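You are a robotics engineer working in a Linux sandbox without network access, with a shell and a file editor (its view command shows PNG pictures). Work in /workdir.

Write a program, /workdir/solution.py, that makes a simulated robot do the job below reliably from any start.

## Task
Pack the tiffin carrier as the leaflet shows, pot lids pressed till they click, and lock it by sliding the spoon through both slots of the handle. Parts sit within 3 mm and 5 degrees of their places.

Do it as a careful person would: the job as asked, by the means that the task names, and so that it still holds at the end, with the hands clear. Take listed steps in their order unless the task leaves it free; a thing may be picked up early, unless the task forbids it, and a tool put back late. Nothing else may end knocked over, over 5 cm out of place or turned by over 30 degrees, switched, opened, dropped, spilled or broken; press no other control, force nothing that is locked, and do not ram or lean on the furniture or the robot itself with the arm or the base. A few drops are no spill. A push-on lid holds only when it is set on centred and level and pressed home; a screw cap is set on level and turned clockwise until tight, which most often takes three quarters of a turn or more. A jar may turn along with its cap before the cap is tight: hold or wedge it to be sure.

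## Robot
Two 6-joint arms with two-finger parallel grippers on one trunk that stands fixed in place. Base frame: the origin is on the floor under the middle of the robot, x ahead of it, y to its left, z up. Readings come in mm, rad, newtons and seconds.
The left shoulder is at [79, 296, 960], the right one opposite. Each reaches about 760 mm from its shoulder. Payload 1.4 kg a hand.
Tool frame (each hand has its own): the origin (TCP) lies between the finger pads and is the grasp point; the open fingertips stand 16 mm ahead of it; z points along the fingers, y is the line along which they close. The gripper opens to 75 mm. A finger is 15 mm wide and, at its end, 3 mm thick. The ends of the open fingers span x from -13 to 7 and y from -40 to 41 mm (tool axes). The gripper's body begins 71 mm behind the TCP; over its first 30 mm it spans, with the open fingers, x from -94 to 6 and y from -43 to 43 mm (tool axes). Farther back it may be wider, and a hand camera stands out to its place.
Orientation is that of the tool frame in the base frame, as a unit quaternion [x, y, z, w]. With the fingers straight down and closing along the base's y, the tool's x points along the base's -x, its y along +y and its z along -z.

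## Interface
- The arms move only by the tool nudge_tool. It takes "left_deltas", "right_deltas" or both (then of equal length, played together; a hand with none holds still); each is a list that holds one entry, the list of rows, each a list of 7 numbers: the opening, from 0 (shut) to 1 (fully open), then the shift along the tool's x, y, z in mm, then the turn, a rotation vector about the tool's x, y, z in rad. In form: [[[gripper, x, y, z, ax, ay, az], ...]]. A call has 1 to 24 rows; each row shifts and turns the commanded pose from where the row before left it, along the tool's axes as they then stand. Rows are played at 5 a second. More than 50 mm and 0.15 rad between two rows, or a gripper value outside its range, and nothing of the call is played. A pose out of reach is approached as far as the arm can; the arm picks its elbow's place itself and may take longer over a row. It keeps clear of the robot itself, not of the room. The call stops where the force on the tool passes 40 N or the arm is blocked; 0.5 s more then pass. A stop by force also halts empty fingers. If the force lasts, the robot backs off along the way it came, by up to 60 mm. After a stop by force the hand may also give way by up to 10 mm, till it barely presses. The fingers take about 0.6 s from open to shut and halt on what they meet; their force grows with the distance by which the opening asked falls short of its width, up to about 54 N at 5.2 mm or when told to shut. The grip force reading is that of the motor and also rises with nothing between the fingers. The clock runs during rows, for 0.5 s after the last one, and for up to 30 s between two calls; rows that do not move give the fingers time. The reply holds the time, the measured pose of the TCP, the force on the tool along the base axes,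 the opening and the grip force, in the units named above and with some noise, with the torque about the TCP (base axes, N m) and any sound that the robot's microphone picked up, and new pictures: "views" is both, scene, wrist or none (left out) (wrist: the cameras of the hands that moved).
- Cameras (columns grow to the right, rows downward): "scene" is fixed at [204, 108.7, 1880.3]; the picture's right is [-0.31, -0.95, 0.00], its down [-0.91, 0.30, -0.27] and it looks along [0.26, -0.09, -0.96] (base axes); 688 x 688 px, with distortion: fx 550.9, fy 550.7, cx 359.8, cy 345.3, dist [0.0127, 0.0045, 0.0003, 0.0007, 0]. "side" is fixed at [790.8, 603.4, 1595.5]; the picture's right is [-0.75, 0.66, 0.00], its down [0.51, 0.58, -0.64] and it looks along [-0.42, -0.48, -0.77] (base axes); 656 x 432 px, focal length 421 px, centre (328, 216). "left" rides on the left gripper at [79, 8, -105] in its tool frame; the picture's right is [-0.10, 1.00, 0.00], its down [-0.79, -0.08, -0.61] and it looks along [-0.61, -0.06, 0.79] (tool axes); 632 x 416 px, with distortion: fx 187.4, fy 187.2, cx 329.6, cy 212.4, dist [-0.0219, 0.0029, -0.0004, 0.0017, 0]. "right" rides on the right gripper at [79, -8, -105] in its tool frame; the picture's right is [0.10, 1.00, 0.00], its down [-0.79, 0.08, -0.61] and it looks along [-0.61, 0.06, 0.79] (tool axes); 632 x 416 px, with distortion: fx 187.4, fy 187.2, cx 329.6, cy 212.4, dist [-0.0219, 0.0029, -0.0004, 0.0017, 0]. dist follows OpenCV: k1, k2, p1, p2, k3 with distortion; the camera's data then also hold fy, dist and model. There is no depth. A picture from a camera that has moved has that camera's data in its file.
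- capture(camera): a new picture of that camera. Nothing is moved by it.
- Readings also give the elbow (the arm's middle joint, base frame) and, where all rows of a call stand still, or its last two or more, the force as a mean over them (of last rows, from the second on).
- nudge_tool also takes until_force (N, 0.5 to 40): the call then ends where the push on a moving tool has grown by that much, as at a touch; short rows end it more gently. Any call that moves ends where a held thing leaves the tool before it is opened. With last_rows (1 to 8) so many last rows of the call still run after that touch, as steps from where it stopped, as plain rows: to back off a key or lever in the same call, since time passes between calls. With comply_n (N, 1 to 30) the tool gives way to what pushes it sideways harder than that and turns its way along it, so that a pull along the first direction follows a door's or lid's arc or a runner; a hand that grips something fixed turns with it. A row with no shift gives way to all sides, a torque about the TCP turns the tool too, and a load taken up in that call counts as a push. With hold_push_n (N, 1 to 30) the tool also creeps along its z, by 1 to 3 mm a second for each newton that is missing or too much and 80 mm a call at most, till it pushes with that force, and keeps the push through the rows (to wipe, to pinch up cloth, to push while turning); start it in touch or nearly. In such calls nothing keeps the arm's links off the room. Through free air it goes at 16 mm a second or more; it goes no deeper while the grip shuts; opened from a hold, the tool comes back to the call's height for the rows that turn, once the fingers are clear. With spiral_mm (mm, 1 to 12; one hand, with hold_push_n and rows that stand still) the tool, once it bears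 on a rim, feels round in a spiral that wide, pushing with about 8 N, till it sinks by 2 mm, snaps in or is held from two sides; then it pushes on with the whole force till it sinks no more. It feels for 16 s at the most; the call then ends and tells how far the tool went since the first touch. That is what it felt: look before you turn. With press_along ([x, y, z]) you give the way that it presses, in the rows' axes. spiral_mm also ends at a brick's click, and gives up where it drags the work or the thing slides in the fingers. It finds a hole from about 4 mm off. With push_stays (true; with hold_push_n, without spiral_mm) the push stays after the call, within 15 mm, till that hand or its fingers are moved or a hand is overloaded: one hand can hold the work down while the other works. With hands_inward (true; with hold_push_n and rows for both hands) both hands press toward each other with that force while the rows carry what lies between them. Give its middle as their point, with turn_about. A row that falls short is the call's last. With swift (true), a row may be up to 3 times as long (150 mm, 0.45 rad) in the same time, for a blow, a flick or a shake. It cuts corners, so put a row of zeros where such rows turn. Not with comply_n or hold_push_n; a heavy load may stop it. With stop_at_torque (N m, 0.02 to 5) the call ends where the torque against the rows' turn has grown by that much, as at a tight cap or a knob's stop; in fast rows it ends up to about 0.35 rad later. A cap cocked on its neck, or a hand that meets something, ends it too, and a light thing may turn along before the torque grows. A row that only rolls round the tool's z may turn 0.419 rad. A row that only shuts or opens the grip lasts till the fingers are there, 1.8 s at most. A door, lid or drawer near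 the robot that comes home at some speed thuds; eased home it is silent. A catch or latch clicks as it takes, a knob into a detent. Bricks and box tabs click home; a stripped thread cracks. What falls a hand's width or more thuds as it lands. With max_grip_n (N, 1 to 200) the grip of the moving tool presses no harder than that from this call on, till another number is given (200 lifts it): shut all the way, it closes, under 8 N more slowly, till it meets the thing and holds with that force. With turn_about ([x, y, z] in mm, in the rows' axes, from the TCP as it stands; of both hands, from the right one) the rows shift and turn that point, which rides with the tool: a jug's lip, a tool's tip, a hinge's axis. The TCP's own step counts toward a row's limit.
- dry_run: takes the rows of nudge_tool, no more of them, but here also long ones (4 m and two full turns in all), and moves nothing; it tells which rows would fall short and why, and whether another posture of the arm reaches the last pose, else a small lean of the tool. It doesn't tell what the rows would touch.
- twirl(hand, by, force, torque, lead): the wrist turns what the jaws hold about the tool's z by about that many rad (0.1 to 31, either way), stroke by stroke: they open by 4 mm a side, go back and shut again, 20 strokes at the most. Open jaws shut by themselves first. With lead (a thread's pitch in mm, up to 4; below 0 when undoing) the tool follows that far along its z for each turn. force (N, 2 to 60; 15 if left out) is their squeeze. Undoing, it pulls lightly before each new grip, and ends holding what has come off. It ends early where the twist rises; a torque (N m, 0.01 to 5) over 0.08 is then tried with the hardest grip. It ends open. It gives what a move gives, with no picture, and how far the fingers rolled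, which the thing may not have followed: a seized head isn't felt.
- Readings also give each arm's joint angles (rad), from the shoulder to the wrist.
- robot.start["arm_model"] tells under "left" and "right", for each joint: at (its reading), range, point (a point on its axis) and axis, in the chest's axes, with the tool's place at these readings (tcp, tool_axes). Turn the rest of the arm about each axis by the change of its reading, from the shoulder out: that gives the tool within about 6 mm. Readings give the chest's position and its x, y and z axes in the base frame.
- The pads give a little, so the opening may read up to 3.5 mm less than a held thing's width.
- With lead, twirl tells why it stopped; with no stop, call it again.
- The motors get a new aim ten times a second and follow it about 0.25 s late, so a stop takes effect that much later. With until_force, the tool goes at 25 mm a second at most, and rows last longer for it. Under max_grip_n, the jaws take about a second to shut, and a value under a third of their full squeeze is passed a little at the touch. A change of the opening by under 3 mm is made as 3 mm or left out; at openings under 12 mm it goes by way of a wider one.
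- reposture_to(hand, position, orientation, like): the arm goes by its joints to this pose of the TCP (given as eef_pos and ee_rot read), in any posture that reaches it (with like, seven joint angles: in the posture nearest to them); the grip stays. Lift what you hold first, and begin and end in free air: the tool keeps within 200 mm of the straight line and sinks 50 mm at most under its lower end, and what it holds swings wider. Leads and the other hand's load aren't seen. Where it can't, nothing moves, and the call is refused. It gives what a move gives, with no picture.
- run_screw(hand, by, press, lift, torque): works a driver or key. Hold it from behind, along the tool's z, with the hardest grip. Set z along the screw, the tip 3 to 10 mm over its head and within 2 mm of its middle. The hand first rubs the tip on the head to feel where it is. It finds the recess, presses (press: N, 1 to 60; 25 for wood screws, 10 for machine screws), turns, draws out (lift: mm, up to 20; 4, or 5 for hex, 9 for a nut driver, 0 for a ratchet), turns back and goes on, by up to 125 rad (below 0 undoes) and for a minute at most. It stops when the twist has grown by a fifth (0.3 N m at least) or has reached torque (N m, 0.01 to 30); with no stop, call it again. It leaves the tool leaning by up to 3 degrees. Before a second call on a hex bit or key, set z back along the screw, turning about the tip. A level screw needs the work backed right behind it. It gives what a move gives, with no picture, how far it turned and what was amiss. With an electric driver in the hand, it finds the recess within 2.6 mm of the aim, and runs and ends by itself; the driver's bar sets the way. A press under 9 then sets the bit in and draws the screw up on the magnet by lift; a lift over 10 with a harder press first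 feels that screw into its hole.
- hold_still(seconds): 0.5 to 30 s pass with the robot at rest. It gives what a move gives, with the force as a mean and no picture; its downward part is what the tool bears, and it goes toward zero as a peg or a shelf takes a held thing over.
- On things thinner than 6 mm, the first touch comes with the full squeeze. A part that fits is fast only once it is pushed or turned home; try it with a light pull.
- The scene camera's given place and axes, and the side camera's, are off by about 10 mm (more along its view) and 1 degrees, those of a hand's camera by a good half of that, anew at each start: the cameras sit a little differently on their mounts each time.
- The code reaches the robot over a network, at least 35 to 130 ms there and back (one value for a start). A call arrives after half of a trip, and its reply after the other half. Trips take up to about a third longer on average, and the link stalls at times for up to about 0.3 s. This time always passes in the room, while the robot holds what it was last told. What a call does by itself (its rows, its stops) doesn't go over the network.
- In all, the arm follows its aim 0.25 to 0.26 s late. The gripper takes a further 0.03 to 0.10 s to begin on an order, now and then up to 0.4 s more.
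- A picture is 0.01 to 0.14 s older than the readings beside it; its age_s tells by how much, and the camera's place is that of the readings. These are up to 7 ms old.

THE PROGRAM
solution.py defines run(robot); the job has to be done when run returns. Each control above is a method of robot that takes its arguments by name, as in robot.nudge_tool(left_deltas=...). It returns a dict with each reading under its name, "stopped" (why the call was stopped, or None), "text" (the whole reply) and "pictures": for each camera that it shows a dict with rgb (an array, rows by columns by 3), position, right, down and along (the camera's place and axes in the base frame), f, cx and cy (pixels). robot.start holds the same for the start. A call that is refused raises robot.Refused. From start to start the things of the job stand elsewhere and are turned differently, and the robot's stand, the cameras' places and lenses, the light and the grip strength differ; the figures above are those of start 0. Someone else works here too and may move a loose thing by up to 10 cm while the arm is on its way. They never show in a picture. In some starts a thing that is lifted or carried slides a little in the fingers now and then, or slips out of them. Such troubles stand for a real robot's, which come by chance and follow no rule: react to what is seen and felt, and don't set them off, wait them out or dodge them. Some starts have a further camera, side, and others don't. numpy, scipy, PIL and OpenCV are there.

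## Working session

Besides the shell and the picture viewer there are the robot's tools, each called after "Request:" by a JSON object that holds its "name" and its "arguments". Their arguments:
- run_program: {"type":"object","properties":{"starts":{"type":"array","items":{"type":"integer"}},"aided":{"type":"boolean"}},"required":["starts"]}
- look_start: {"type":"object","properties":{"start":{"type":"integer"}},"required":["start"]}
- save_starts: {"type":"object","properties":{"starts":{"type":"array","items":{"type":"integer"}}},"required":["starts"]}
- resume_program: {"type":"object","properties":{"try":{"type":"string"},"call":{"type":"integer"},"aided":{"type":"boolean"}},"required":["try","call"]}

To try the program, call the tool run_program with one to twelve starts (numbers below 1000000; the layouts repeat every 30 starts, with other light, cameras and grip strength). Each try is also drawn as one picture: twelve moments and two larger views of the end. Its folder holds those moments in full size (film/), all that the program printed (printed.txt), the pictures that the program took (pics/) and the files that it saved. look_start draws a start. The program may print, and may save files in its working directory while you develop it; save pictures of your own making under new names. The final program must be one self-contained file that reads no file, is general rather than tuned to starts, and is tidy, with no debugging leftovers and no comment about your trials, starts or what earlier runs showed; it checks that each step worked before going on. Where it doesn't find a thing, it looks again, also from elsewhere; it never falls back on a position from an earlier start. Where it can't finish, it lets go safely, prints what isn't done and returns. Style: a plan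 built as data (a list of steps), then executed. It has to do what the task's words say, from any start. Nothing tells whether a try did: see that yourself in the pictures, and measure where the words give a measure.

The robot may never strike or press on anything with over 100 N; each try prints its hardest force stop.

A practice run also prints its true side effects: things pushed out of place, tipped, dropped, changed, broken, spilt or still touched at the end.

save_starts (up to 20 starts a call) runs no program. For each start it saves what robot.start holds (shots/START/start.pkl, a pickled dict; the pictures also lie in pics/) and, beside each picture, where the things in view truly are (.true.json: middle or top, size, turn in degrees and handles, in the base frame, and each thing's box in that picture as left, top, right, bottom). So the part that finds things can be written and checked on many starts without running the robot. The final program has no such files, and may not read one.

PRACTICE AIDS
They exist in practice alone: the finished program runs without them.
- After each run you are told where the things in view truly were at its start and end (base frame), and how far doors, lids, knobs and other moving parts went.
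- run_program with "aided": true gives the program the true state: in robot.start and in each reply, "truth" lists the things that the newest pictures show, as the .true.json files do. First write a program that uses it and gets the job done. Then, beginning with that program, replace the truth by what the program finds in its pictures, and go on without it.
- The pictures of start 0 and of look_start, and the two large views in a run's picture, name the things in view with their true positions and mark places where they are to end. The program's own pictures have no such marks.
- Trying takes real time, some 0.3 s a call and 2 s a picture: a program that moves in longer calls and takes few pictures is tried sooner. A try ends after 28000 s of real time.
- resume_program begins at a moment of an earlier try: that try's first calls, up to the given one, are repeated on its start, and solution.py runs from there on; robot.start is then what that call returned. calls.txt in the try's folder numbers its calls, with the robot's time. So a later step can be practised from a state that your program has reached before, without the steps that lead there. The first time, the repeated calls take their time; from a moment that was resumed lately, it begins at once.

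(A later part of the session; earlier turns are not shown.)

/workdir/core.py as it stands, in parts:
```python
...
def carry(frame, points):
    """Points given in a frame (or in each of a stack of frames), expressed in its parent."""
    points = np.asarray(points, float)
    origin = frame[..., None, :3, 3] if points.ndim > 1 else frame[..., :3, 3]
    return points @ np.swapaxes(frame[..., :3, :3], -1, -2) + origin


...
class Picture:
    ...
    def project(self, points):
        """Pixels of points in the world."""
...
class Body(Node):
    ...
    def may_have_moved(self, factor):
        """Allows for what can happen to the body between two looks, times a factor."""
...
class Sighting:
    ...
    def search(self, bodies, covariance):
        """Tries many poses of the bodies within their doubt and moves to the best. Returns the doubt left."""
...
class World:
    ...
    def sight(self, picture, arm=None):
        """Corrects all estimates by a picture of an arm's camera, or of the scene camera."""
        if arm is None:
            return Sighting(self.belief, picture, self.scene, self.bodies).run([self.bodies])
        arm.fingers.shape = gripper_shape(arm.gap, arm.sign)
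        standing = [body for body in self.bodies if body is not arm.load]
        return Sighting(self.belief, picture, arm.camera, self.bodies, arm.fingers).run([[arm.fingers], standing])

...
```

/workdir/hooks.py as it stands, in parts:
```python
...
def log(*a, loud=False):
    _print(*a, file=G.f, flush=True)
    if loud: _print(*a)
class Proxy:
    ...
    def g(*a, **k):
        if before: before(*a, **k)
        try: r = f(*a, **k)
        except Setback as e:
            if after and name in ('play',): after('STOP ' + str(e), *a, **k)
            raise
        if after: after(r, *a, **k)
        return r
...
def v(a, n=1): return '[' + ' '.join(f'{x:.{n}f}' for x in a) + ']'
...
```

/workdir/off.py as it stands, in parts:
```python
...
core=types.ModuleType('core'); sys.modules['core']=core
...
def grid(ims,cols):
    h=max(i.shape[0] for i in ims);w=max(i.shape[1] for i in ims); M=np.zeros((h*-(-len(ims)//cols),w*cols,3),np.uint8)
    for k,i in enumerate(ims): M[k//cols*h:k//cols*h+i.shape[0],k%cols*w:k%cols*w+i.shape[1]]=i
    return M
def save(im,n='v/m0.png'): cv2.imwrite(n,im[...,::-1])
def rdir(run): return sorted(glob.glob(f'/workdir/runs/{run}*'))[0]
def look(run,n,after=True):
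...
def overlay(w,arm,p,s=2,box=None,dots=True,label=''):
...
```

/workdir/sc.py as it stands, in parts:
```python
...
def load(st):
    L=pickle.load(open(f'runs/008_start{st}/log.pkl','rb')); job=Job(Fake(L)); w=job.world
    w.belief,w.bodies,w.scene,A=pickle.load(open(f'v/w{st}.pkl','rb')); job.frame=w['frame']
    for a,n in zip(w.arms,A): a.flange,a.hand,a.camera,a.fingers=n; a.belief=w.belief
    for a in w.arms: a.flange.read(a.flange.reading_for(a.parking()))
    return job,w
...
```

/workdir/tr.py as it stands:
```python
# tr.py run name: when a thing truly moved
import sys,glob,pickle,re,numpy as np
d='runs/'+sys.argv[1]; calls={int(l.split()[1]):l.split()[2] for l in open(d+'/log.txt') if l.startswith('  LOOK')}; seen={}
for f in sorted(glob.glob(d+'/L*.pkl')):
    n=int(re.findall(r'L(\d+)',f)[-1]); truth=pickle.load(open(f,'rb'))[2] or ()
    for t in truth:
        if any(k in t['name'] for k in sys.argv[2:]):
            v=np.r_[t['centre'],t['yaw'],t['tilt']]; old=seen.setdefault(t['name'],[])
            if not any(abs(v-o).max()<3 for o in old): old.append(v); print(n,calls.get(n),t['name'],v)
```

View /workdir/v/m0.png

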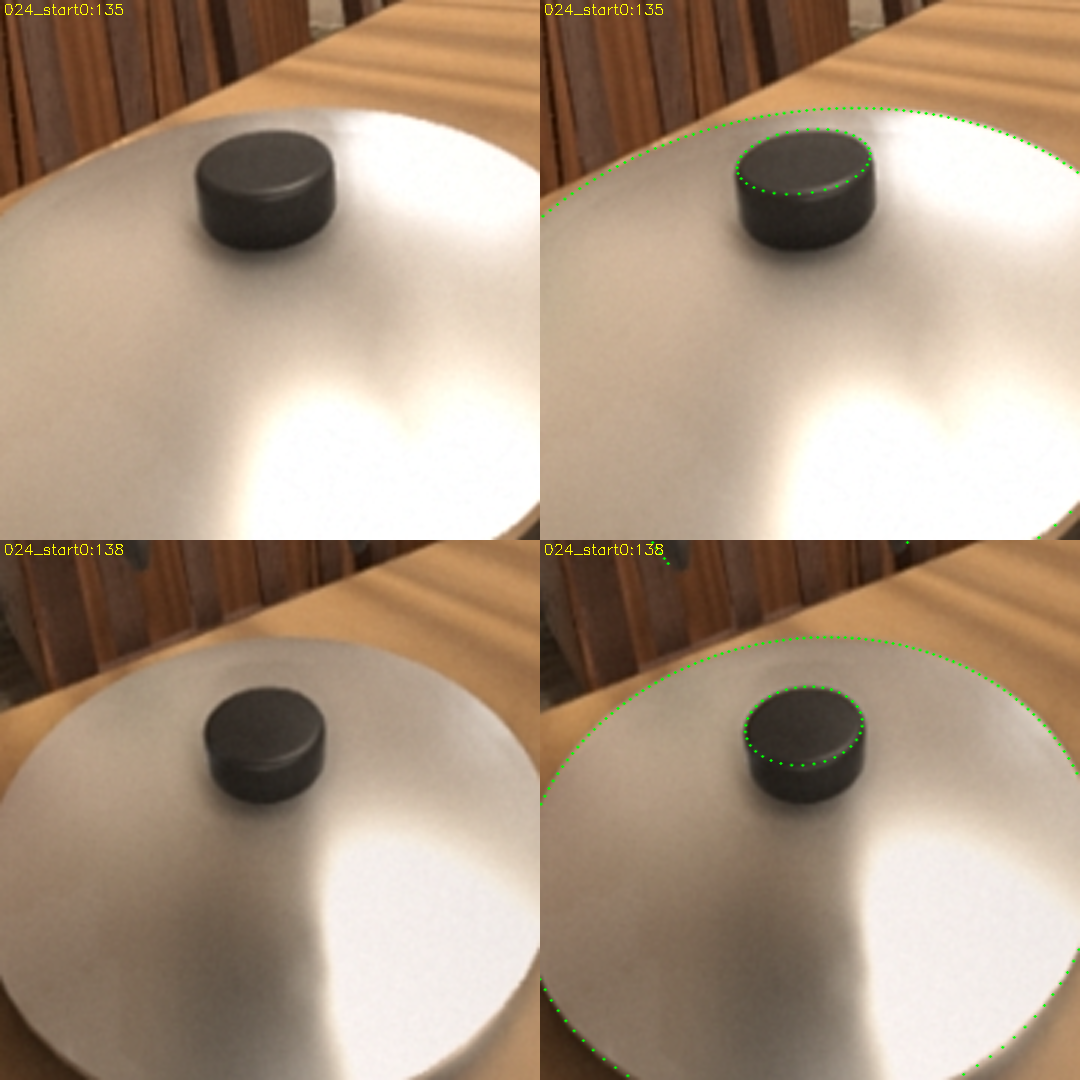

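```bash
cd /workdir && sed -n '124,140p;258,275p' runs/024_start0/log.txt | grep -v '^   c' | cut -c1-330; python3 lg.py 024_start9 5 6 | cut -c1-170 | head -120
```

```text
 WAY pot right cost 8.3 drop 4 from [ 361.3 -128.6  758.9] pick h60 p45 r0 put h52 p45 r-0 grip [-5.6  0.  41.3]
  LOOK 20 c81 r hand[3.2 5.6 3.3 -0.4 2.3 -2.4] fg0.48  | green tin 126 s0.14 c-1.0 d[0.0 -0.1 0.0 0.0 -0.0 -0.0] | pot 299 s0.33 c0.9 d[0.5 -0.1 0.0 0.0 0.0 0.0]
  LOOK 21 c81 r hand[-0.0 -0.0 0.1 -0.0 -0.0 0.0] fg0.49  | green tin 125 s0.13 c-1.0 d[0.1 -0.1 -0.1 0.0 -0.0 0.0] | pot 299 s0.33 c0.9 d[0.0 -0.0 -0.0 0.0 0.0 0.0]
!! pot: the green tin has been moved
 locate ['green tin'] 1
  LOOK 22 c83 scene  | pot 126 s0.40 c1.0 d[-0.1 -0.0 0.0 -0.0 0.0 0.0]
  LOOK 23 c85 l hand[-1.3 0.3 -0.1 0.2 0.0 -0.0] fg0.40  | pot 0 s0.00 c-1.0 d[-0.0 0.0 -0.0 -0.0 -0.0 0.0]
 WAY pot right cost 8.9 drop 4 from [ 361.6 -128.2  758.9] pick h70 p35 r0 put h62 p35 r-0 grip [-5.1  0.  42.1]
  LOOK 43 c173 r hand[-0.7 -0.0 -0.2 -0.1 -0.2 0.1] fg0.56  | pot lid 219 s0.52 c1.0 d[-0.2 -0.1 -0.0 0.0 -0.0 -0.0] | green tin 107 s0.14 c-1.0 d[0.0 0.0 0.0 0.0 0.0 -0.0] | frame 118 s0.14 c-1.0 d[0.0 0.0 -0.0 0.0 0.0 0.0] | divider 226 s0.21 c-1.0 d[-0.0 0.0 -0.0 0.0 0.0 -0.0]
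  LOOK 44 c173 r hand[0.0 -0.0 -0.0 0.0 -0.0 -0.0] fg0.57  | pot lid 219 s0.52 c1.0 d[0.0 0.0 -0.0 0.0 -0.0 0.0] | green tin 107 s0.14 c-1.0 d[0.0 -0.0 0.0 0.0 -0.0 -0.0] | frame 118 s0.15 c-1.0 d[0.0 0.6 -0.1 0.0 -0.1 -0.1] | divider 226 s0.20 c-1.0 d[-0.0 0.0 -0.0 0.0 0.0 -0.0]
!! pot lid: the frame has been moved
 locate [] 1
  LOOK 45 c175 scene  | pot lid 103 s0.61 c1.0 d[0.0 0.0 -0.0 0.0 -0.0 0.0]
  LOOK 46 c177 l hand[-0.2 0.0 -0.2 -0.0 0.0 0.1] fg0.47  | pot lid 78 s0.60 c1.0 d[-0.0 -0.0 -0.0 -0.0 -0.0 0.0]
 locate [] 2
  LOOK 47 c178 scene  | pot lid 103 s0.61 c1.0 d[0.0 -0.0 -0.0 0.0 -0.0 0.0]
STEP 5 pot lid call 141
WAY pot lid left cost 17.0 drop 0 from [ 491.  -161.1  759. ] pick h-50 p40 r-0 put h-77 p40 r-0 grip [-6.6  0.  20.8]
c142 r4 [543.9 -4.5 851.5] lag [-0.2 -1.0 1.7] 0.3 F [0 -0 -2] g42.8
c143 r4 [502.5 11.3 863.8] lag [1.8 -0.8 1.5] 0.4 F [-3 -2 -0] g42.8
c144 r18 [144.7 -503.8 1009.9] lag [-1.8 -0.9 0.7] 0.4 F [-1 2 -1] g42.8
c145 l22 [487.0 -155.8 836.9] lag [-1.1 -2.1 -2.3] 0.4 F [4 -4 -0] g42.8
c146 l1 [486.9 -155.8 836.1] lag [-0.9 -2.1 -1.5] 0.4 F [0 -0 -1] g57.8
LOOK 40 c147 l h[-0.5 0.3 -0.4] fg0.44  | pot lid 215 s0.58 d[-0.1 -0.1 0 0 -0.1 0]
c148 l3 [486.9 -157.1 809.5] lag [-0.9 -0.7 -2.5] 0.3 F [1 0 0] g57.8
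c149 l3 [486.3 -156.4 782.0] lag [-0.6 -0.7 -4.3] 0.3 F [0 0 1] g57.8
c150 l2 [486.5 -156.9 782.1] lag [-0.9 -0.2 -4.4] 0.5 F [0 -0 1] g44.5
c151 l4 [487.0 -158.0 831.8] lag [-1.1 0.3 1.6] 0.2 F [0 -1 -0] g44.5
c152 l14 [527.9 -26.3 858.0] lag [-2.7 -1.8 -2.4] 0.1 F [-5 2 -0] g44.5
LOOK 41 c153 l h[-0.1 0.3 -0.2] fg0.44  | pot lid 163 s0.53 d[0.1 -0.3 -0.3 -0.6 -0.8 0]
c154 l1 [526.3 -27.3 856.0] lag [-2.5 -1.1 -1.4] 0.5 F [-1 0 -1] g44.5
c155 l2 [525.0 -26.7 840.4] lag [-1.8 -1.9 -2.0] 0.4 F [-0 1 0] g44.5
c156 l1 [525.0 -27.2 838.9] lag [-1.3 -1.9 -0.9] 0.4 F [0 0 -0] g44.5
LOOK 42 c157 l h[0.5 0.2 0.3] fg0.46  | pot lid 163 s0.45 d[0 0 0 0 -0.2 0]
c158 l1 [524.2 -28.7 829.0] lag [-0.5 -1.5 -1.6] 0.4 F [-3 1 0] g44.5
c159 l1 [526.0 -29.5 827.6] lag [-1.5 -0.5 -0.5] 0.4 F [-3 1 -1] g44.5
c160 l1 [524.8 -28.1 826.0] lag [-0.8 -1.1 1.8] 0.2 F [-0 0 -0] g44.5
c161 l1 [526.3 -28.0 827.5] lag [-1.9 -1.4 2.1] 0.2 F [-0 0 -2] g44.5
LOOK 43 c162 l h[0 -0.6 0.2] fg0.50  | pot lid 165 s0.43 d[-0.1 -0.1 0 -0.2 0.2 0] | frame 688 s0.43 d[0.6 1.7 0.1 0 0 0.1]
c163 l1 [525.6 -27.8 819.9] lag [-0.9 -0.4 -0.5] 0.2 F [3 -2 0] g44.5
c164 l1 [525.9 -27.9 816.3] lag [-1.2 -0.2 -1.9] 0.2 F [-1 1 2] g44.5
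c165 l1 [525.0 -28.0 815.3] lag [-5.7 5.6 -8.7] 2.2 F [-2 1 5] g44.5
c166 l1 [525.0 -27.2 813.9] lag [-11.2 10.6 -14.9] 4.3 F [2 0 11] g44.5
c167 l1 [523.8 -27.4 812.5] lag [-15.8 16.7 -20.7] 6.2 F [-2 2 12] g44.5
c168 l1 [522.4 -26.6 810.6] lag [-20.2 21.9 -25.7] 8.3 F [-0 1 15] g44.5   {'heard': 'snap'}
c169 l4 [527.3 -27.1 820.5] lag [-2.5 -1.1 -1.1] 0.3 F [4 -2 -1] g44.5
c170 l1 [527.6 -27.7 820.8] lag [-2.8 -0.5 -1.4] 0.3 F [-0 -1 0] g48.6
c171 l3 [527.6 -28.4 849.4] lag [-1.3 0 1.5] 0.1 F [-3 2 -1] g48.6
LOOK 44 c172 l h[0.3 0 0.2] fg0.46  | pot lid 198 s0.14 d[-0.1 0 0 0 0 0] | frame 759 s0.45 d[-0.9 -1.0 0 0 0 -0.1]
LOOK 45 c172 l h[0 -0.1 0.1] fg0.46  | pot lid 208 s0.35 d[-1.6 0.6 -3.0 -0.5 0.6 0]
MISFIT pot lid [1.8 0.9] [0.5 1.7 -0.1 -0.4 0.9 -59.8]
FRAME [551.0 -11.2 759.1 0.1 0.2 -16.3] | pot [33.3 0.3 7.5 -0.4 -0.4 29.2] T[583 -24 784 y-117 t0] | pot lid [-17.2 -27.2 34.9 -0.4 0.5 -60.6]
STEP 6 pot lid call 172
WAY pot lid right cost 10.5 drop 0 from [ 491.6 -300.9  759.2] pick h-0 p40 r-0 put h53 p40 r-0 grip [-6.6  0.  20.8]
c173 l22 [141.9 505.5 1009.6] lag [-1.6 -0.9 0.8] 0.3 F [-0 -3 -1] g48.6
c174 r10 [482.3 -301.5 835.0] lag [2.5 -0.1 0.9] 0.5 F [-3 0 -1] g42.8
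c175 r1 [482.9 -300.9 835.0] lag [1.9 -0.7 0.9] 0.1 F [-0 -0 1] g57.8
LOOK 46 c176 r h[-0.5 0.7 0.2] fg0.48
LOOK 47 c176 r h[0 0 0.1] fg0.49
LOOK 48 c176 r h[0 0 0.1] fg0.49
LOOK 49 c176 r h[0 0 0] fg0.49
!! pot lid: the pot lid is not where it was
c177 r10 [139.1 -504.7 1008.2] lag [3.1 0 1.9] 0.4 F [-1 2 -2] g57.8
locate ['pot lid'] 1
LOOK 50 c178 scene  | pot lid 108 s0.56 d[-0.5 0.4 0 0 0 0]
c179 r9 [337.8 -293.9 1009.6] lag [3.1 1.0 0.8] 0.3 F [-1 0 -1] g57.8
LOOK 51 c180 r h[-0.7 0.6 -0.5] fg0.55  | pot lid 114 s0.56 d[-0.2 0.1 0 0 0 0]
c181 r9 [142.0 -506.3 1007.7] lag [1.9 2.7 2.2] 0.4 F [-1 1 -2] g57.8
WAY pot lid right cost 11.8 drop 0 from [ 491.  -230.9  759.1] pick h20 p40 r-0 put h53 p40 r-0 grip [-6.6  0.  20.8]
c182 r12 [483.7 -232.5 834.5] lag [3.6 0.8 2.1] 0.2 F [-2 -1 1] g57.8
c183 r1 [483.6 -232.4 834.4] lag [3.7 0.7 2.2] 0.2 F [-2 0 1] g57.8
LOOK 52 c184 r h[-0.3 0.4 -0.3] fg0.58  | pot lid 234 s0.50 d[0 0.1 0 0 -0.1 0]
c185 r2 [485.0 -231.9 808.8] lag [2.1 0.5 0.4] 0.2 F [-0 -1 0] g57.8
c186 r3 [485.3 -232.6 780.4] lag [1.8 0.1 0.3] 0.5 F [0 0 0] g57.8
c187 r2 [485.4 -232.4 780] lag [1.6 -0.2 0.7] 0.1 F [1 -0 1] g44.9
c188 r4 [486.7 -232.2 833.9] lag [0.8 0.1 1.6] 0.4 F [1 -0 -2] g44.9
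c189 r15 [540.2 15.1 854.3] lag [1.0 2.7 -0.2] 0.4 F [-5 -3 1] g44.9
LOOK 53 c190 r h[0 -0.4 -0.3] fg0.56  | pot lid 173 s0.36 d[-1.4 0.2 0.7 0.7 0.8 0]
LOOK 54 c190 r h[0 -0.1 0] fg0.57  | pot lid 173 s0.38 d[-0.7 0 0.2 0.1 0.2 0]
c191 r1 [541.3 19.5 853.5] lag [1.0 2.0 -0.9] 0.3 F [4 2 0] g44.9
c192 r2 [540.7 20.5 835.7] lag [1.7 1.4 -0.2] 0.3 F [-4 -2 -0] g44.9
LOOK 55 c193 r h[-0.3 -0.4 0] fg0.56  | pot lid 170 s0.34 d[-0.3 0.1 0.2 0.1 0.3 0] | frame 516 s0.31 d[-0.6 1.1 0 0 0 0]
LOOK 56 c193 r h[0 0 0] fg0.57  | pot lid 170 s0.34 d[-0.2 0 0.1 0 0.1 0]
c194 r1 [541.4 21.7 824.2] lag [1.4 1.5 0.2] 0.5 F [-4 -2 -0] g44.9
LOOK 57 c195 r h[0.1 0 0.2] fg0.56  | pot lid 170 s0.33 d[0 -0.1 0.1 -0.4 -0.2 0]
c196 r1 [543.1 23.1 820.2] lag [0 -0.3 -6.5] 0.6 F [-3 -3 9] g44.9
c197 r1 [543.5 22.7 821.9] lag [1.0 1.9 -1.6] 0.3 F [-3 -1 4] g44.9
creep -> [-1.9 -1.4 -8.3] [-0.1 1.0 0.2] SHORT
c198 r1 [542.3 22.3 822.5] lag [0.6 0.8 1.6] 0.2 F [-3 -2 0] g44.9
LOOK 58 c199 r h[-0.2 -0.1 -0.3] fg0.55  | pot lid 169 s0.27 d[-0.3 -0.1 -0.2 -0.2 1.4 0] | frame 413 s0.38 d[1.0 1.2 0 0 0 0.9]
LOOK 59 c199 r h[0 0 0] fg0.55  | pot lid 169 s0.31 d[-0.8 -0.3 0.3 -0.6 1.1 0] | red tin 1089 s0.33 d[-0.1 0.2 0 0.1 0 -1.0]
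c200 r1 [543.2 22.5 823.6] lag [1.0 2.9 1.9] 0.4 F [4 2 2] g44.9
c201 r1 [542.4 23.3 823.1] lag [1.9 3.4 3.0] 0.9 F [1 -0 -0] g44.9
c202 r1 [542.6 23.4 823.5] lag [2.3 3.9 3.5] 0.9 F [1 -0 -1] g44.9
c203 r1 [542.9 23.3 823.7] lag [2.6 4.7 3.9] 1.1 F [2 0 -1] g44.9
c204 r1 [546.2 27.1 821.3] lag [-0.6 1.6 -4.4] 0.1 F [-4 -3 5] g44.9
c205 r1 [546.6 27.5 823.3] lag [2.0 4.1 1.7] 0.9 F [-1 -1 0] g44.5
creep -> [-3.3 -3.1 -10] [-0.1 1.0 -0.3] SHORT
c206 r1 [542.4 24.7 825.2] lag [1.4 1.3 2.4] 0.1 F [-2 -0 -1] g44.5
LOOK 60 c207 r h[0.7 -0.2 0.4] fg0.54  | pot lid 164 s0.34 d[-1.0 -0.2 0.1 -0.2 0.7 0] | frame 457 s0.38 d[1.9 4.3 0 0 0 -0.8]
c208 r1 [546.2 25.8 825.0] lag [1.9 2.4 2.1] 0.8 F [-4 -1 -1] g44.5
c209 r1 [548.4 28.7 820.4] lag [-0.3 -0.4 -4.8] 0.6 F [-5 -4 7] g44.5
c210 r1 [548.7 28.3 819.4] lag [-2.0 -2.0 -8.8] 1.4 F [-2 -2 10] g44.5
c211 r1 [549.6 29.1 821.5] lag [0.9 1.6 0.2] 0.6 F [-3 -2 0] g44.5
creep -> [-3.3 -3.1 -8.2] [0.2 1.3 -0.3] SHORT
c212 r2 [541.8 24.9 826.0] lag [1.4 -0.9 0.3] 0.3 F [2 0 -2] g44.5
c213 r1 [542.0 22.6 824.3] lag [1.1 -1.0 0.5] 0.2 F [0 0 -0] g44.5
LOOK 61 c214 r h[0.3 0.3 -0.3] fg0.56  | pot lid 163 s0.37 d[-1.0 -0.1 0.2 -0.4 1.6 0] | frame 503 s0.36 d[1.0 0.9 0 0 0 -0.9]
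c215 r2 [549.9 26.1 823.9] lag [1.7 1.3 0.9] 0.4 F [2 1 1] g44.5
c216 r1 [550.5 27.3 824.9] lag [1.3 1.4 -0.1] 0.5 F [-4 -1 -0] g44.5
c217 r1 [550.4 27.2 823.9] lag [1.2 2.0 0.4] 0.5 F [0 0 1] g44.5
c218 r1 [551.3 29.1 819.9] lag [0.3 0.7 -6.6] 0.6 F [-6 -4 9] g44.5
c219 r1 [552.1 28.4 821.7] lag [0.4 2.4 -1.5] 0.2 F [-3 -1 1] g44.5
creep -> [-1.9 -0.3 -8.7] [0.5 1.1 -0.2] SHORT
c220 r2 [543.7 23.8 825.3] lag [-1.1 -0.5 -1.0] 0.8 F [2 2 -1] g44.5
LOOK 62 c221 r h[0.1 -0.5 0.6] fg0.57  | pot lid 160 s0.39 d[-0.8 -0.1 0.1 -0.4 0.9 0] | frame 497 s0.37 d[0 1.9 0 0 0 -0.1]
c222 r2 [547.2 28.7 821.4] lag [0.8 2.8 1.9] 0.7 F [3 0 2] g44.5
c223 r1 [547.6 29.1 821.3] lag [1.3 4.0 3.8] 1.1 F [-2 -1 -1] g44.5
c224 r1 [547.9 30.1 823.5] lag [1.4 4.4 3.4] 1.1 F [4 1 -1] g44.5
c225 r1 [551.0 33.5 820.2] lag [-1.4 1.7 -4.0] 0.7 F [-2 -2 6] g44.5
c226 r1 [552.0 34.8 822.6] lag [0.3 2.8 0.9] 0.8 F [4 -0 0] g44.5
creep -> [-3.6 -3.6 -9.7] [-0.2 1.4 0.3] SHORT
!! pot lid: the pot lid does not go in
c227 r2 [541.2 25.7 825.8] lag [1.5 0 1.5] 0.3 F [-4 -3 1] g44.5
c228 r1 [541.5 23.1 825.4] lag [1.5 -0.2 0.5] 0.1 F [1 0 0] g44.5
c229 r1 [541.3 21.5 835.4] lag [1.3 -0.9 1.5] 0.3 F [3 2 -1] g44.5
c230 r2 [540.8 18.7 852.2] lag [1.9 0.3 2.6] 0.2 F [-2 -0 -1] g44.5
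c231 r5 [493.4 -2.1 871.6] lag [0.2 -0.8 2.2] 0.3 F [3 1 1] g44.5
c232 r5 [443.1 -24.9 892.7] lag [0.4 -0.2 0.5] 0.2 F [3 2 -1] g44.5
c233 r22 [490.2 -225.8 837.2] lag [1.1 1.1 -1.3] 0.5 F [1 0 -0] g44.5
c234 r1 [490.9 -226.4 824.8] lag [0.3 1.3 -2.1] 0.3 F [1 0 -0] g44.5
c235 r2 [489.1 -225.2 807.6] lag [1.9 1.2 -0.6] 0.5 F [-2 -0 0] g44.5
c236 r1 [490.7 -224.2 793.5] lag [1.4 0.7 -0.2] 0.6 F [-3 -1 0] g44.5
c237 r1 [491.4 -223.6 781.1] lag [0.9 0.1 -1.6] 0.3 F [-3 -1 2] g44.5
c238 r1 [491.1 -223.1 779.8] lag [1.1 -0.4 -0.3] 0.4 F [-2 -0 0] g48.6
c239 r3 [490.6 -222.9 806.1] lag [1.5 0.1 2.4] 0.3 F [2 1 -1] g48.6
```

```bash
cd /workdir && cat ov2.py; python3 ov2.py 3 2 "024_start9:53:pot lid:95" "024_start9:57:pot lid:95"; python3 tr.py 024_start9 pot red | head -30
```

```text
# ov2.py scale cols run:look[:body[:half]] ... crops around a body (default whole picture), with and without dots
from off import *
s=float(sys.argv[1]); ims=[]
for a in sys.argv[3:]:
    a=a.split(':'); w,arm,p,_=look(a[0],int(a[1])); box=None
    if len(a)>2:
        B=[b for b in w.bodies if b.name==a[2].replace('_',' ')]; b=min(B,key=lambda b:np.linalg.norm(b.pose[:3,3]-(arm.pose[:3,3] if arm else 0)))
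        h=int(a[3]) if len(a)>3 else 60; c=p.project(carry(b.pose,b.shape.outline(np.array([0,0,900.]))[0])).mean(0); x=int(np.clip(c[0],h,p.width-h)); y=int(np.clip(c[1],h,p.height-h)); box=(x-h,y-h,x+h,y+h)
    for d in ([False,True] if os.environ.get('RAW') else [True]): ims.append(overlay(w,arm,p,s,box,d,':'.join(a[:2])))
save(grid(ims,int(sys.argv[2])))
1 c3 red tin [470. 345. 787. -90.   0.]
1 c3 chutney pot [ 420. -165.  776.    0.    0.]
1 c3 chutney pot [ 420. -235.  776.  -90.    0.]
1 c3 chutney pot [ 420. -305.  776.  -90.    0.]
11 c51 red tin [ 475.   -2.  964. -100.    0.]
12 c55 red tin [ 547.  -22.  962. -101.    0.]
13 c57 red tin [ 549.  -22.  939. -101.    1.]
14 c62 red tin [ 551.  -21.  800. -100.    1.]
15 c66 red tin [ 552.  -22.  791. -100.    0.]
18 c82 chutney pot [529. -46. 851. -20.   0.]
19 c85 chutney pot [531. -46. 807. -20.   1.]
20 c87 chutney pot [529. -47. 791. -20.   1.]
21 c91 chutney pot [530. -47. 784. -20.   0.]
25 c103 chutney pot [531.   9. 841. -80.   1.]
26 c108 chutney pot [542.  10. 809. -80.   7.]
27 c110 chutney pot [542.  11. 792. -80.   7.]
29 c116 chutney pot [539.  11. 784. -77.   0.]
32 c131 red tin [ 552.  -14.  791. -108.    0.]
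32 c131 chutney pot [527. -37. 784. -27.   0.]
32 c131 chutney pot [544.  18. 784. -84.   0.]
32 c131 chutney pot [ 581.  -25.  851. -113.    1.]
34 c135 chutney pot [ 584.  -24.  808. -116.    2.]
36 c137 chutney pot [ 583.  -25.  794. -117.    1.]
38 c141 chutney pot [ 584.  -24.  784. -117.    0.]
60 c207 red tin [ 555.  -10.  791. -108.    0.]
60 c207 chutney pot [531. -32. 784. -29.   0.]
60 c207 chutney pot [549.  23. 784. -85.   0.]
60 c207 chutney pot [ 587.  -20.  784. -118.    0.]
62 c221 chutney pot [532. -29. 784. -30.   0.]
62 c221 chutney pot [550.  24. 786. -82.   5.]
```

View /workdir/v/m0.png

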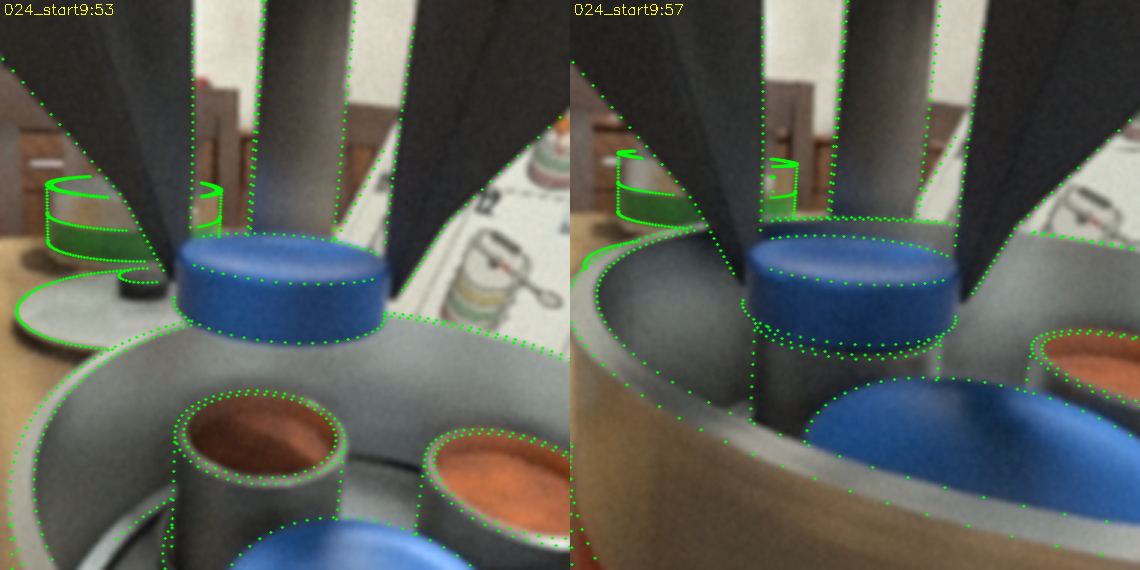

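```bash
cd /workdir && cat > t.py <<'E'
from off import *
print=core._print
import re
def held_looks(run,names):
    for f in sorted(glob.glob(rdir(run)+'/L*.pkl')):
        n=int(re.findall(r'L(\d+)',f)[-1]); z=pickle.load(open(f,'rb'))[0]; w,arm=pickle.loads(zlib.decompress(z))
        if arm and arm.load and arm.load.name in names: yield n
run=sys.argv[1]
for n in list(held_looks(run,[sys.argv[2]]))[:int(sys.argv[3])]:
    out=f'{n} '
    for fac in 0,5:
        w,arm,p,_=look(run,n,False); b=arm.load; L=b.local.copy()
        for k in range(1 if not fac else 2):
            if fac: b.may_have_moved(fac)
            w.sight(p,arm)
        if not fac: L0=L; out+=f'g{arm.gap} '
        C=w.belief.covariance[b.slot,b.slot]
        out+=f'| s{b.support:.2f} at{v(b.local[:3,3])} ax{v(np.degrees(b.local[:3,2]),0)}'
    print(out)
E
export OMP_NUM_THREADS=1; python3 t.py 024_start9 "pot lid" 14; python3 t.py 024_start13 "pot lid" 12
```

```text
41 g44.5 | s0.53 at[10.4 -0.2 21.7] ax[-37 1 -44]| s0.51 at[11.3 -0.7 20.1] ax[-37 2 -44]
42 g44.5 | s0.45 at[10.4 -0.3 21.6] ax[-36 1 -44]| s0.43 at[13.2 -0.3 16.9] ax[-38 2 -43]
43 g44.5 | s0.43 at[10.5 -0.3 21.6] ax[-37 1 -44]| s0.46 at[13.8 0.1 16.5] ax[-38 2 -43]
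53 g44.9 | s0.36 at[9.9 0.2 18.2] ax[-38 -1 -43]| s0.46 at[12.4 1.0 14.2] ax[-38 -2 -43]
54 g44.9 | s0.38 at[10.3 0.2 17.5] ax[-38 -1 -43]| s0.46 at[12.6 1.1 13.9] ax[-38 -1 -43]
55 g44.9 | s0.34 at[10.4 0.3 17.2] ax[-38 -1 -43]| s0.35 at[11.8 0.6 15.2] ax[-38 -1 -43]
56 g44.9 | s0.34 at[10.5 0.3 17.0] ax[-38 -1 -43]| s0.36 at[11.9 0.6 15.0] ax[-38 -1 -43]
57 g44.9 | s0.33 at[10.5 0.2 16.9] ax[-38 -1 -43]| s0.36 at[12.3 -0.3 14.3] ax[-38 0 -43]
58 g44.9 | s0.27 at[10.8 0.0 16.9] ax[-39 -0 -42]| s0.32 at[11.9 -1.2 15.1] ax[-40 0 -41]
59 g44.9 | s0.31 at[11.2 -0.3 16.1] ax[-40 0 -41]| s0.31 at[10.9 -0.9 16.5] ax[-40 0 -41]
60 g44.5 | s0.34 at[11.9 -0.5 15.3] ax[-40 0 -41]| s0.39 at[13.7 -1.2 12.6] ax[-41 1 -40]
61 g44.5 | s0.37 at[12.4 -0.6 14.5] ax[-41 1 -40]| s0.39 at[13.4 -1.0 13.1] ax[-42 1 -39]
62 g44.5 | s0.39 at[12.9 -0.8 13.8] ax[-42 1 -39]| s0.41 at[14.6 -0.9 11.4] ax[-42 2 -39]
67 g44.5 | s0.33 at[7.7 0.3 19.7] ax[-32 -1 -47]| s0.33 at[7.3 0.3 20.3] ax[-32 -1 -48]
34 g45.8 | s0.45 at[2.3 -0.1 21.0] ax[-9 0 -57]| s0.45 at[2.5 -0.3 20.7] ax[-9 1 -57]
35 g45.8 | s0.47 at[2.4 -0.2 21.0] ax[-9 0 -57]| s0.47 at[2.6 -0.2 20.7] ax[-10 1 -56]
36 g45.8 | s0.51 at[2.1 -0.2 21.1] ax[-9 0 -57]| s0.50 at[1.3 0.1 22.1] ax[-8 0 -57]
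39 g44.9 | s0.40 at[6.9 -0.1 20.8] ax[-32 0 -47]| s0.39 at[7.4 0.1 20.0] ax[-33 -0 -47]
40 g44.9 | s0.35 at[6.9 0.0 21.1] ax[-32 -0 -48]| s0.35 at[6.7 0.1 21.4] ax[-32 -0 -48]
41 g44.9 | s0.33 at[6.9 0.2 21.0] ax[-32 -0 -48]| s0.29 at[8.9 0.4 17.2] ax[-34 -1 -46]
45 g45.8 | s0.39 at[3.9 -0.3 21.3] ax[-23 0 -52]| s0.40 at[4.4 -0.5 20.4] ax[-23 1 -52]
46 g45.8 | s0.49 at[4.1 -0.3 21.2] ax[-24 0 -52]| s0.49 at[4.4 -0.2 20.8] ax[-24 -0 -52]
47 g45.8 | s0.42 at[3.9 -0.3 20.9] ax[-23 0 -52]| s0.43 at[4.5 -0.3 20.1] ax[-23 -0 -52]
```

```bash
cd /workdir && cat > t.py <<'E'
from off import *
print=core._print
ims=[]
for run,n in (('024_start9',41),('024_start9',53),('024_start13',39)):
    w,arm,p,_=look(run,n,False); b=arm.load; L=b.local.copy(); w.sight(p,arm); b.local=L
    c=p.project(carry(b.pose,[0,0,5.])).astype(int); box=(c[0]-46,c[1]-30,c[0]+46,c[1]+30)
    ims+=[overlay(w,arm,p,6,box,False,n),overlay(w,arm,p,6,box,True,n)]
save(grid(ims,2))
E
export OMP_NUM_THREADS=1; python3 t.py; cat > sl.py <<'E'
import re,glob,numpy as np
for f in sorted(glob.glob('runs/02*/log.txt')):
    prev=None; name=''
    for l in open(f):
        if l.startswith('STEP'): name=l.split(' call')[0]
        m=re.match(r'\s+c(\d+) .*? \[(.*?)\] lag .* g([\d.]+)/\d+ T\[(\S+) (\S+) (\S+) y(\S+) t(\S+)\]',l)
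        if m:
            P=np.array(m.group(2).split(),float); T=np.array(m.groups()[3:],float); cur=(P,T)
            if prev is not None:
                d=(T[:3]-P)-(prev[1][:3]-prev[0]); far=np.linalg.norm(P-prev[0])
                if (abs(T[4]-prev[1][4])>=4 and 'laddoo' not in name) or (far<70 and np.abs(d).max()>3.5): print(f[5:-8],name,'c'+m.group(1),'far%.0f'%far,d.round(0),'tilt',prev[1][4],T[4],'yaw%.0f'%(T[3]-prev[1][3]),re.search(r'F \[.*?\]',l).group(0),m.group(3))
            prev=cur
        elif re.match(r'\s+c(\d+) ',l): prev=None
E
python3 sl.py | head -60
```

```text
020_start13 STEP 2 pot c110 far4 [4. 5. 6.] tilt 1.0 2.0 yaw1 F [3 2 -0] 38.9
020_start13 STEP 10 divider c507 far43 [ 2. -4. -0.] tilt 1.0 2.0 yaw3 F [-6 -2 -1] 1.7
020_start22 STEP 3 pot c75 far3 [4. 0. 6.] tilt 1.0 1.0 yaw0 F [-0 -0 -1] 38.8
020_start3 STEP 3 pot c102 far2 [4. 5. 2.] tilt 1.0 9.0 yaw1 F [3 2 -1] 38.8
020_start7 STEP 3 pot c96 far1 [ 4. -1.  1.] tilt 1.0 1.0 yaw0 F [4 4 -0] 38.9
024_start0 STEP 3 pot c97 far3 [3. 1. 4.] tilt 1.0 1.0 yaw0 F [-3 -3 -1] 39.0
024_start0 STEP 8 carrier lid c249 far196 [ 1. -8. -2.] tilt 21.0 0.0 yaw89 F [-1 0 -0] 28.8
024_start0 STEP 9 green tin c268 far3 [ 0.  4. -0.] tilt 1.0 1.0 yaw3 F [2 -1 -2] 3.6
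024_start0 STEP 17 roll c442 far65 [-2. -1. -4.] tilt 1.0 0.0 yaw-3 F [-5 -4 -2] 18.1
024_start0 STEP 18 roll c463 far38 [-1.  4.  0.] tilt 9.0 10.0 yaw1 F [4 3 0] 18.9
024_start13 STEP 2 pot c79 far7 [-8. -4. -9.] tilt 1.0 2.0 yaw-1 F [-4 -1 -1] 39.4
024_start13 STEP 2 pot c80 far8 [ 8.  5. 11.] tilt 2.0 2.0 yaw0 F [-6 -2 -2] 39.4
024_start13 STEP 8 carrier lid c242 far188 [ 4. -4. -1.] tilt 17.0 6.0 yaw12 F [-1 1 1] 29.0
024_start13 STEP 8 carrier lid c244 far5 [-3.  2.  0.] tilt 6.0 1.0 yaw1 F [-2 -0 -1] 29.0
024_start13 STEP 16 roll c435 far466 [  3. -14.  -2.] tilt 0.0 4.0 yaw169 F [6 2 0] 18.3
024_start13 STEP 16 roll c441 far12 [-1.  3. -0.] tilt 1.0 8.0 yaw0 F [4 2 -1] 18.3
024_start13 STEP 17 roll c455 far3 [ 3. -0.  6.] tilt 2.0 1.0 yaw0 F [-5 -2 -1] 18.8
024_start2 STEP 17 roll c924 far36 [-21.  25. -28.] tilt 1.0 1.0 yaw3 F [-2 -1 -1] 18.0
024_start2 STEP 17 roll c927 far21 [-0. -0. 21.] tilt 1.0 1.0 yaw0 F [-1 -0 1] 18.0
024_start2 STEP 18 roll c941 far37 [-26.  24. -27.] tilt 2.0 1.0 yaw0 F [2 1 -0] 17.6
024_start2 STEP 18 roll c943 far18 [ 0. -0. 18.] tilt 1.0 1.0 yaw0 F [-1 -1 -1] 17.6
024_start22 STEP 3 pot c68 far3 [3. 4. 7.] tilt 1.0 7.0 yaw0 F [2 2 -0] 38.8
024_start22 STEP 9 green tin c192 far5 [-1.  4. -2.] tilt 2.0 1.0 yaw4 F [-2 2 -4] 3.1
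024_start3 STEP 1 red tin c65 far15 [8. 6. 2.] tilt 1.0 1.0 yaw7 F [-3 3 -0] 4.1
024_start3 STEP 8 carrier lid c690 far183 [-0. -4. -2.] tilt 20.0 1.0 yaw50 F [-2 -1 0] 28.4
024_start3 STEP 9 green tin c818 far4 [ 0. -5. -1.] tilt 1.0 0.0 yaw-4 F [-2 1 -2] 3.9
024_start3 STEP 9 green tin c823 far7 [-2.  4. -3.] tilt 2.0 1.0 yaw4 F [1 1 -2] 3.9
024_start3 STEP 9 green tin c825 far5 [ 1. -4.  1.] tilt 1.0 0.0 yaw-4 F [0 0 -2] 3.9
024_start3 STEP 9 green tin c833 far5 [-2.  4. -1.] tilt 2.0 2.0 yaw4 F [-2 2 -2] 3.9
024_start3 STEP 9 green tin c835 far8 [ 2. -5. -0.] tilt 2.0 1.0 yaw-4 F [2 -1 -2] 3.9
024_start9 STEP 3 pot c104 far3 [ 7. -1.  6.] tilt 1.0 7.0 yaw0 F [2 2 -1] 39.1
```

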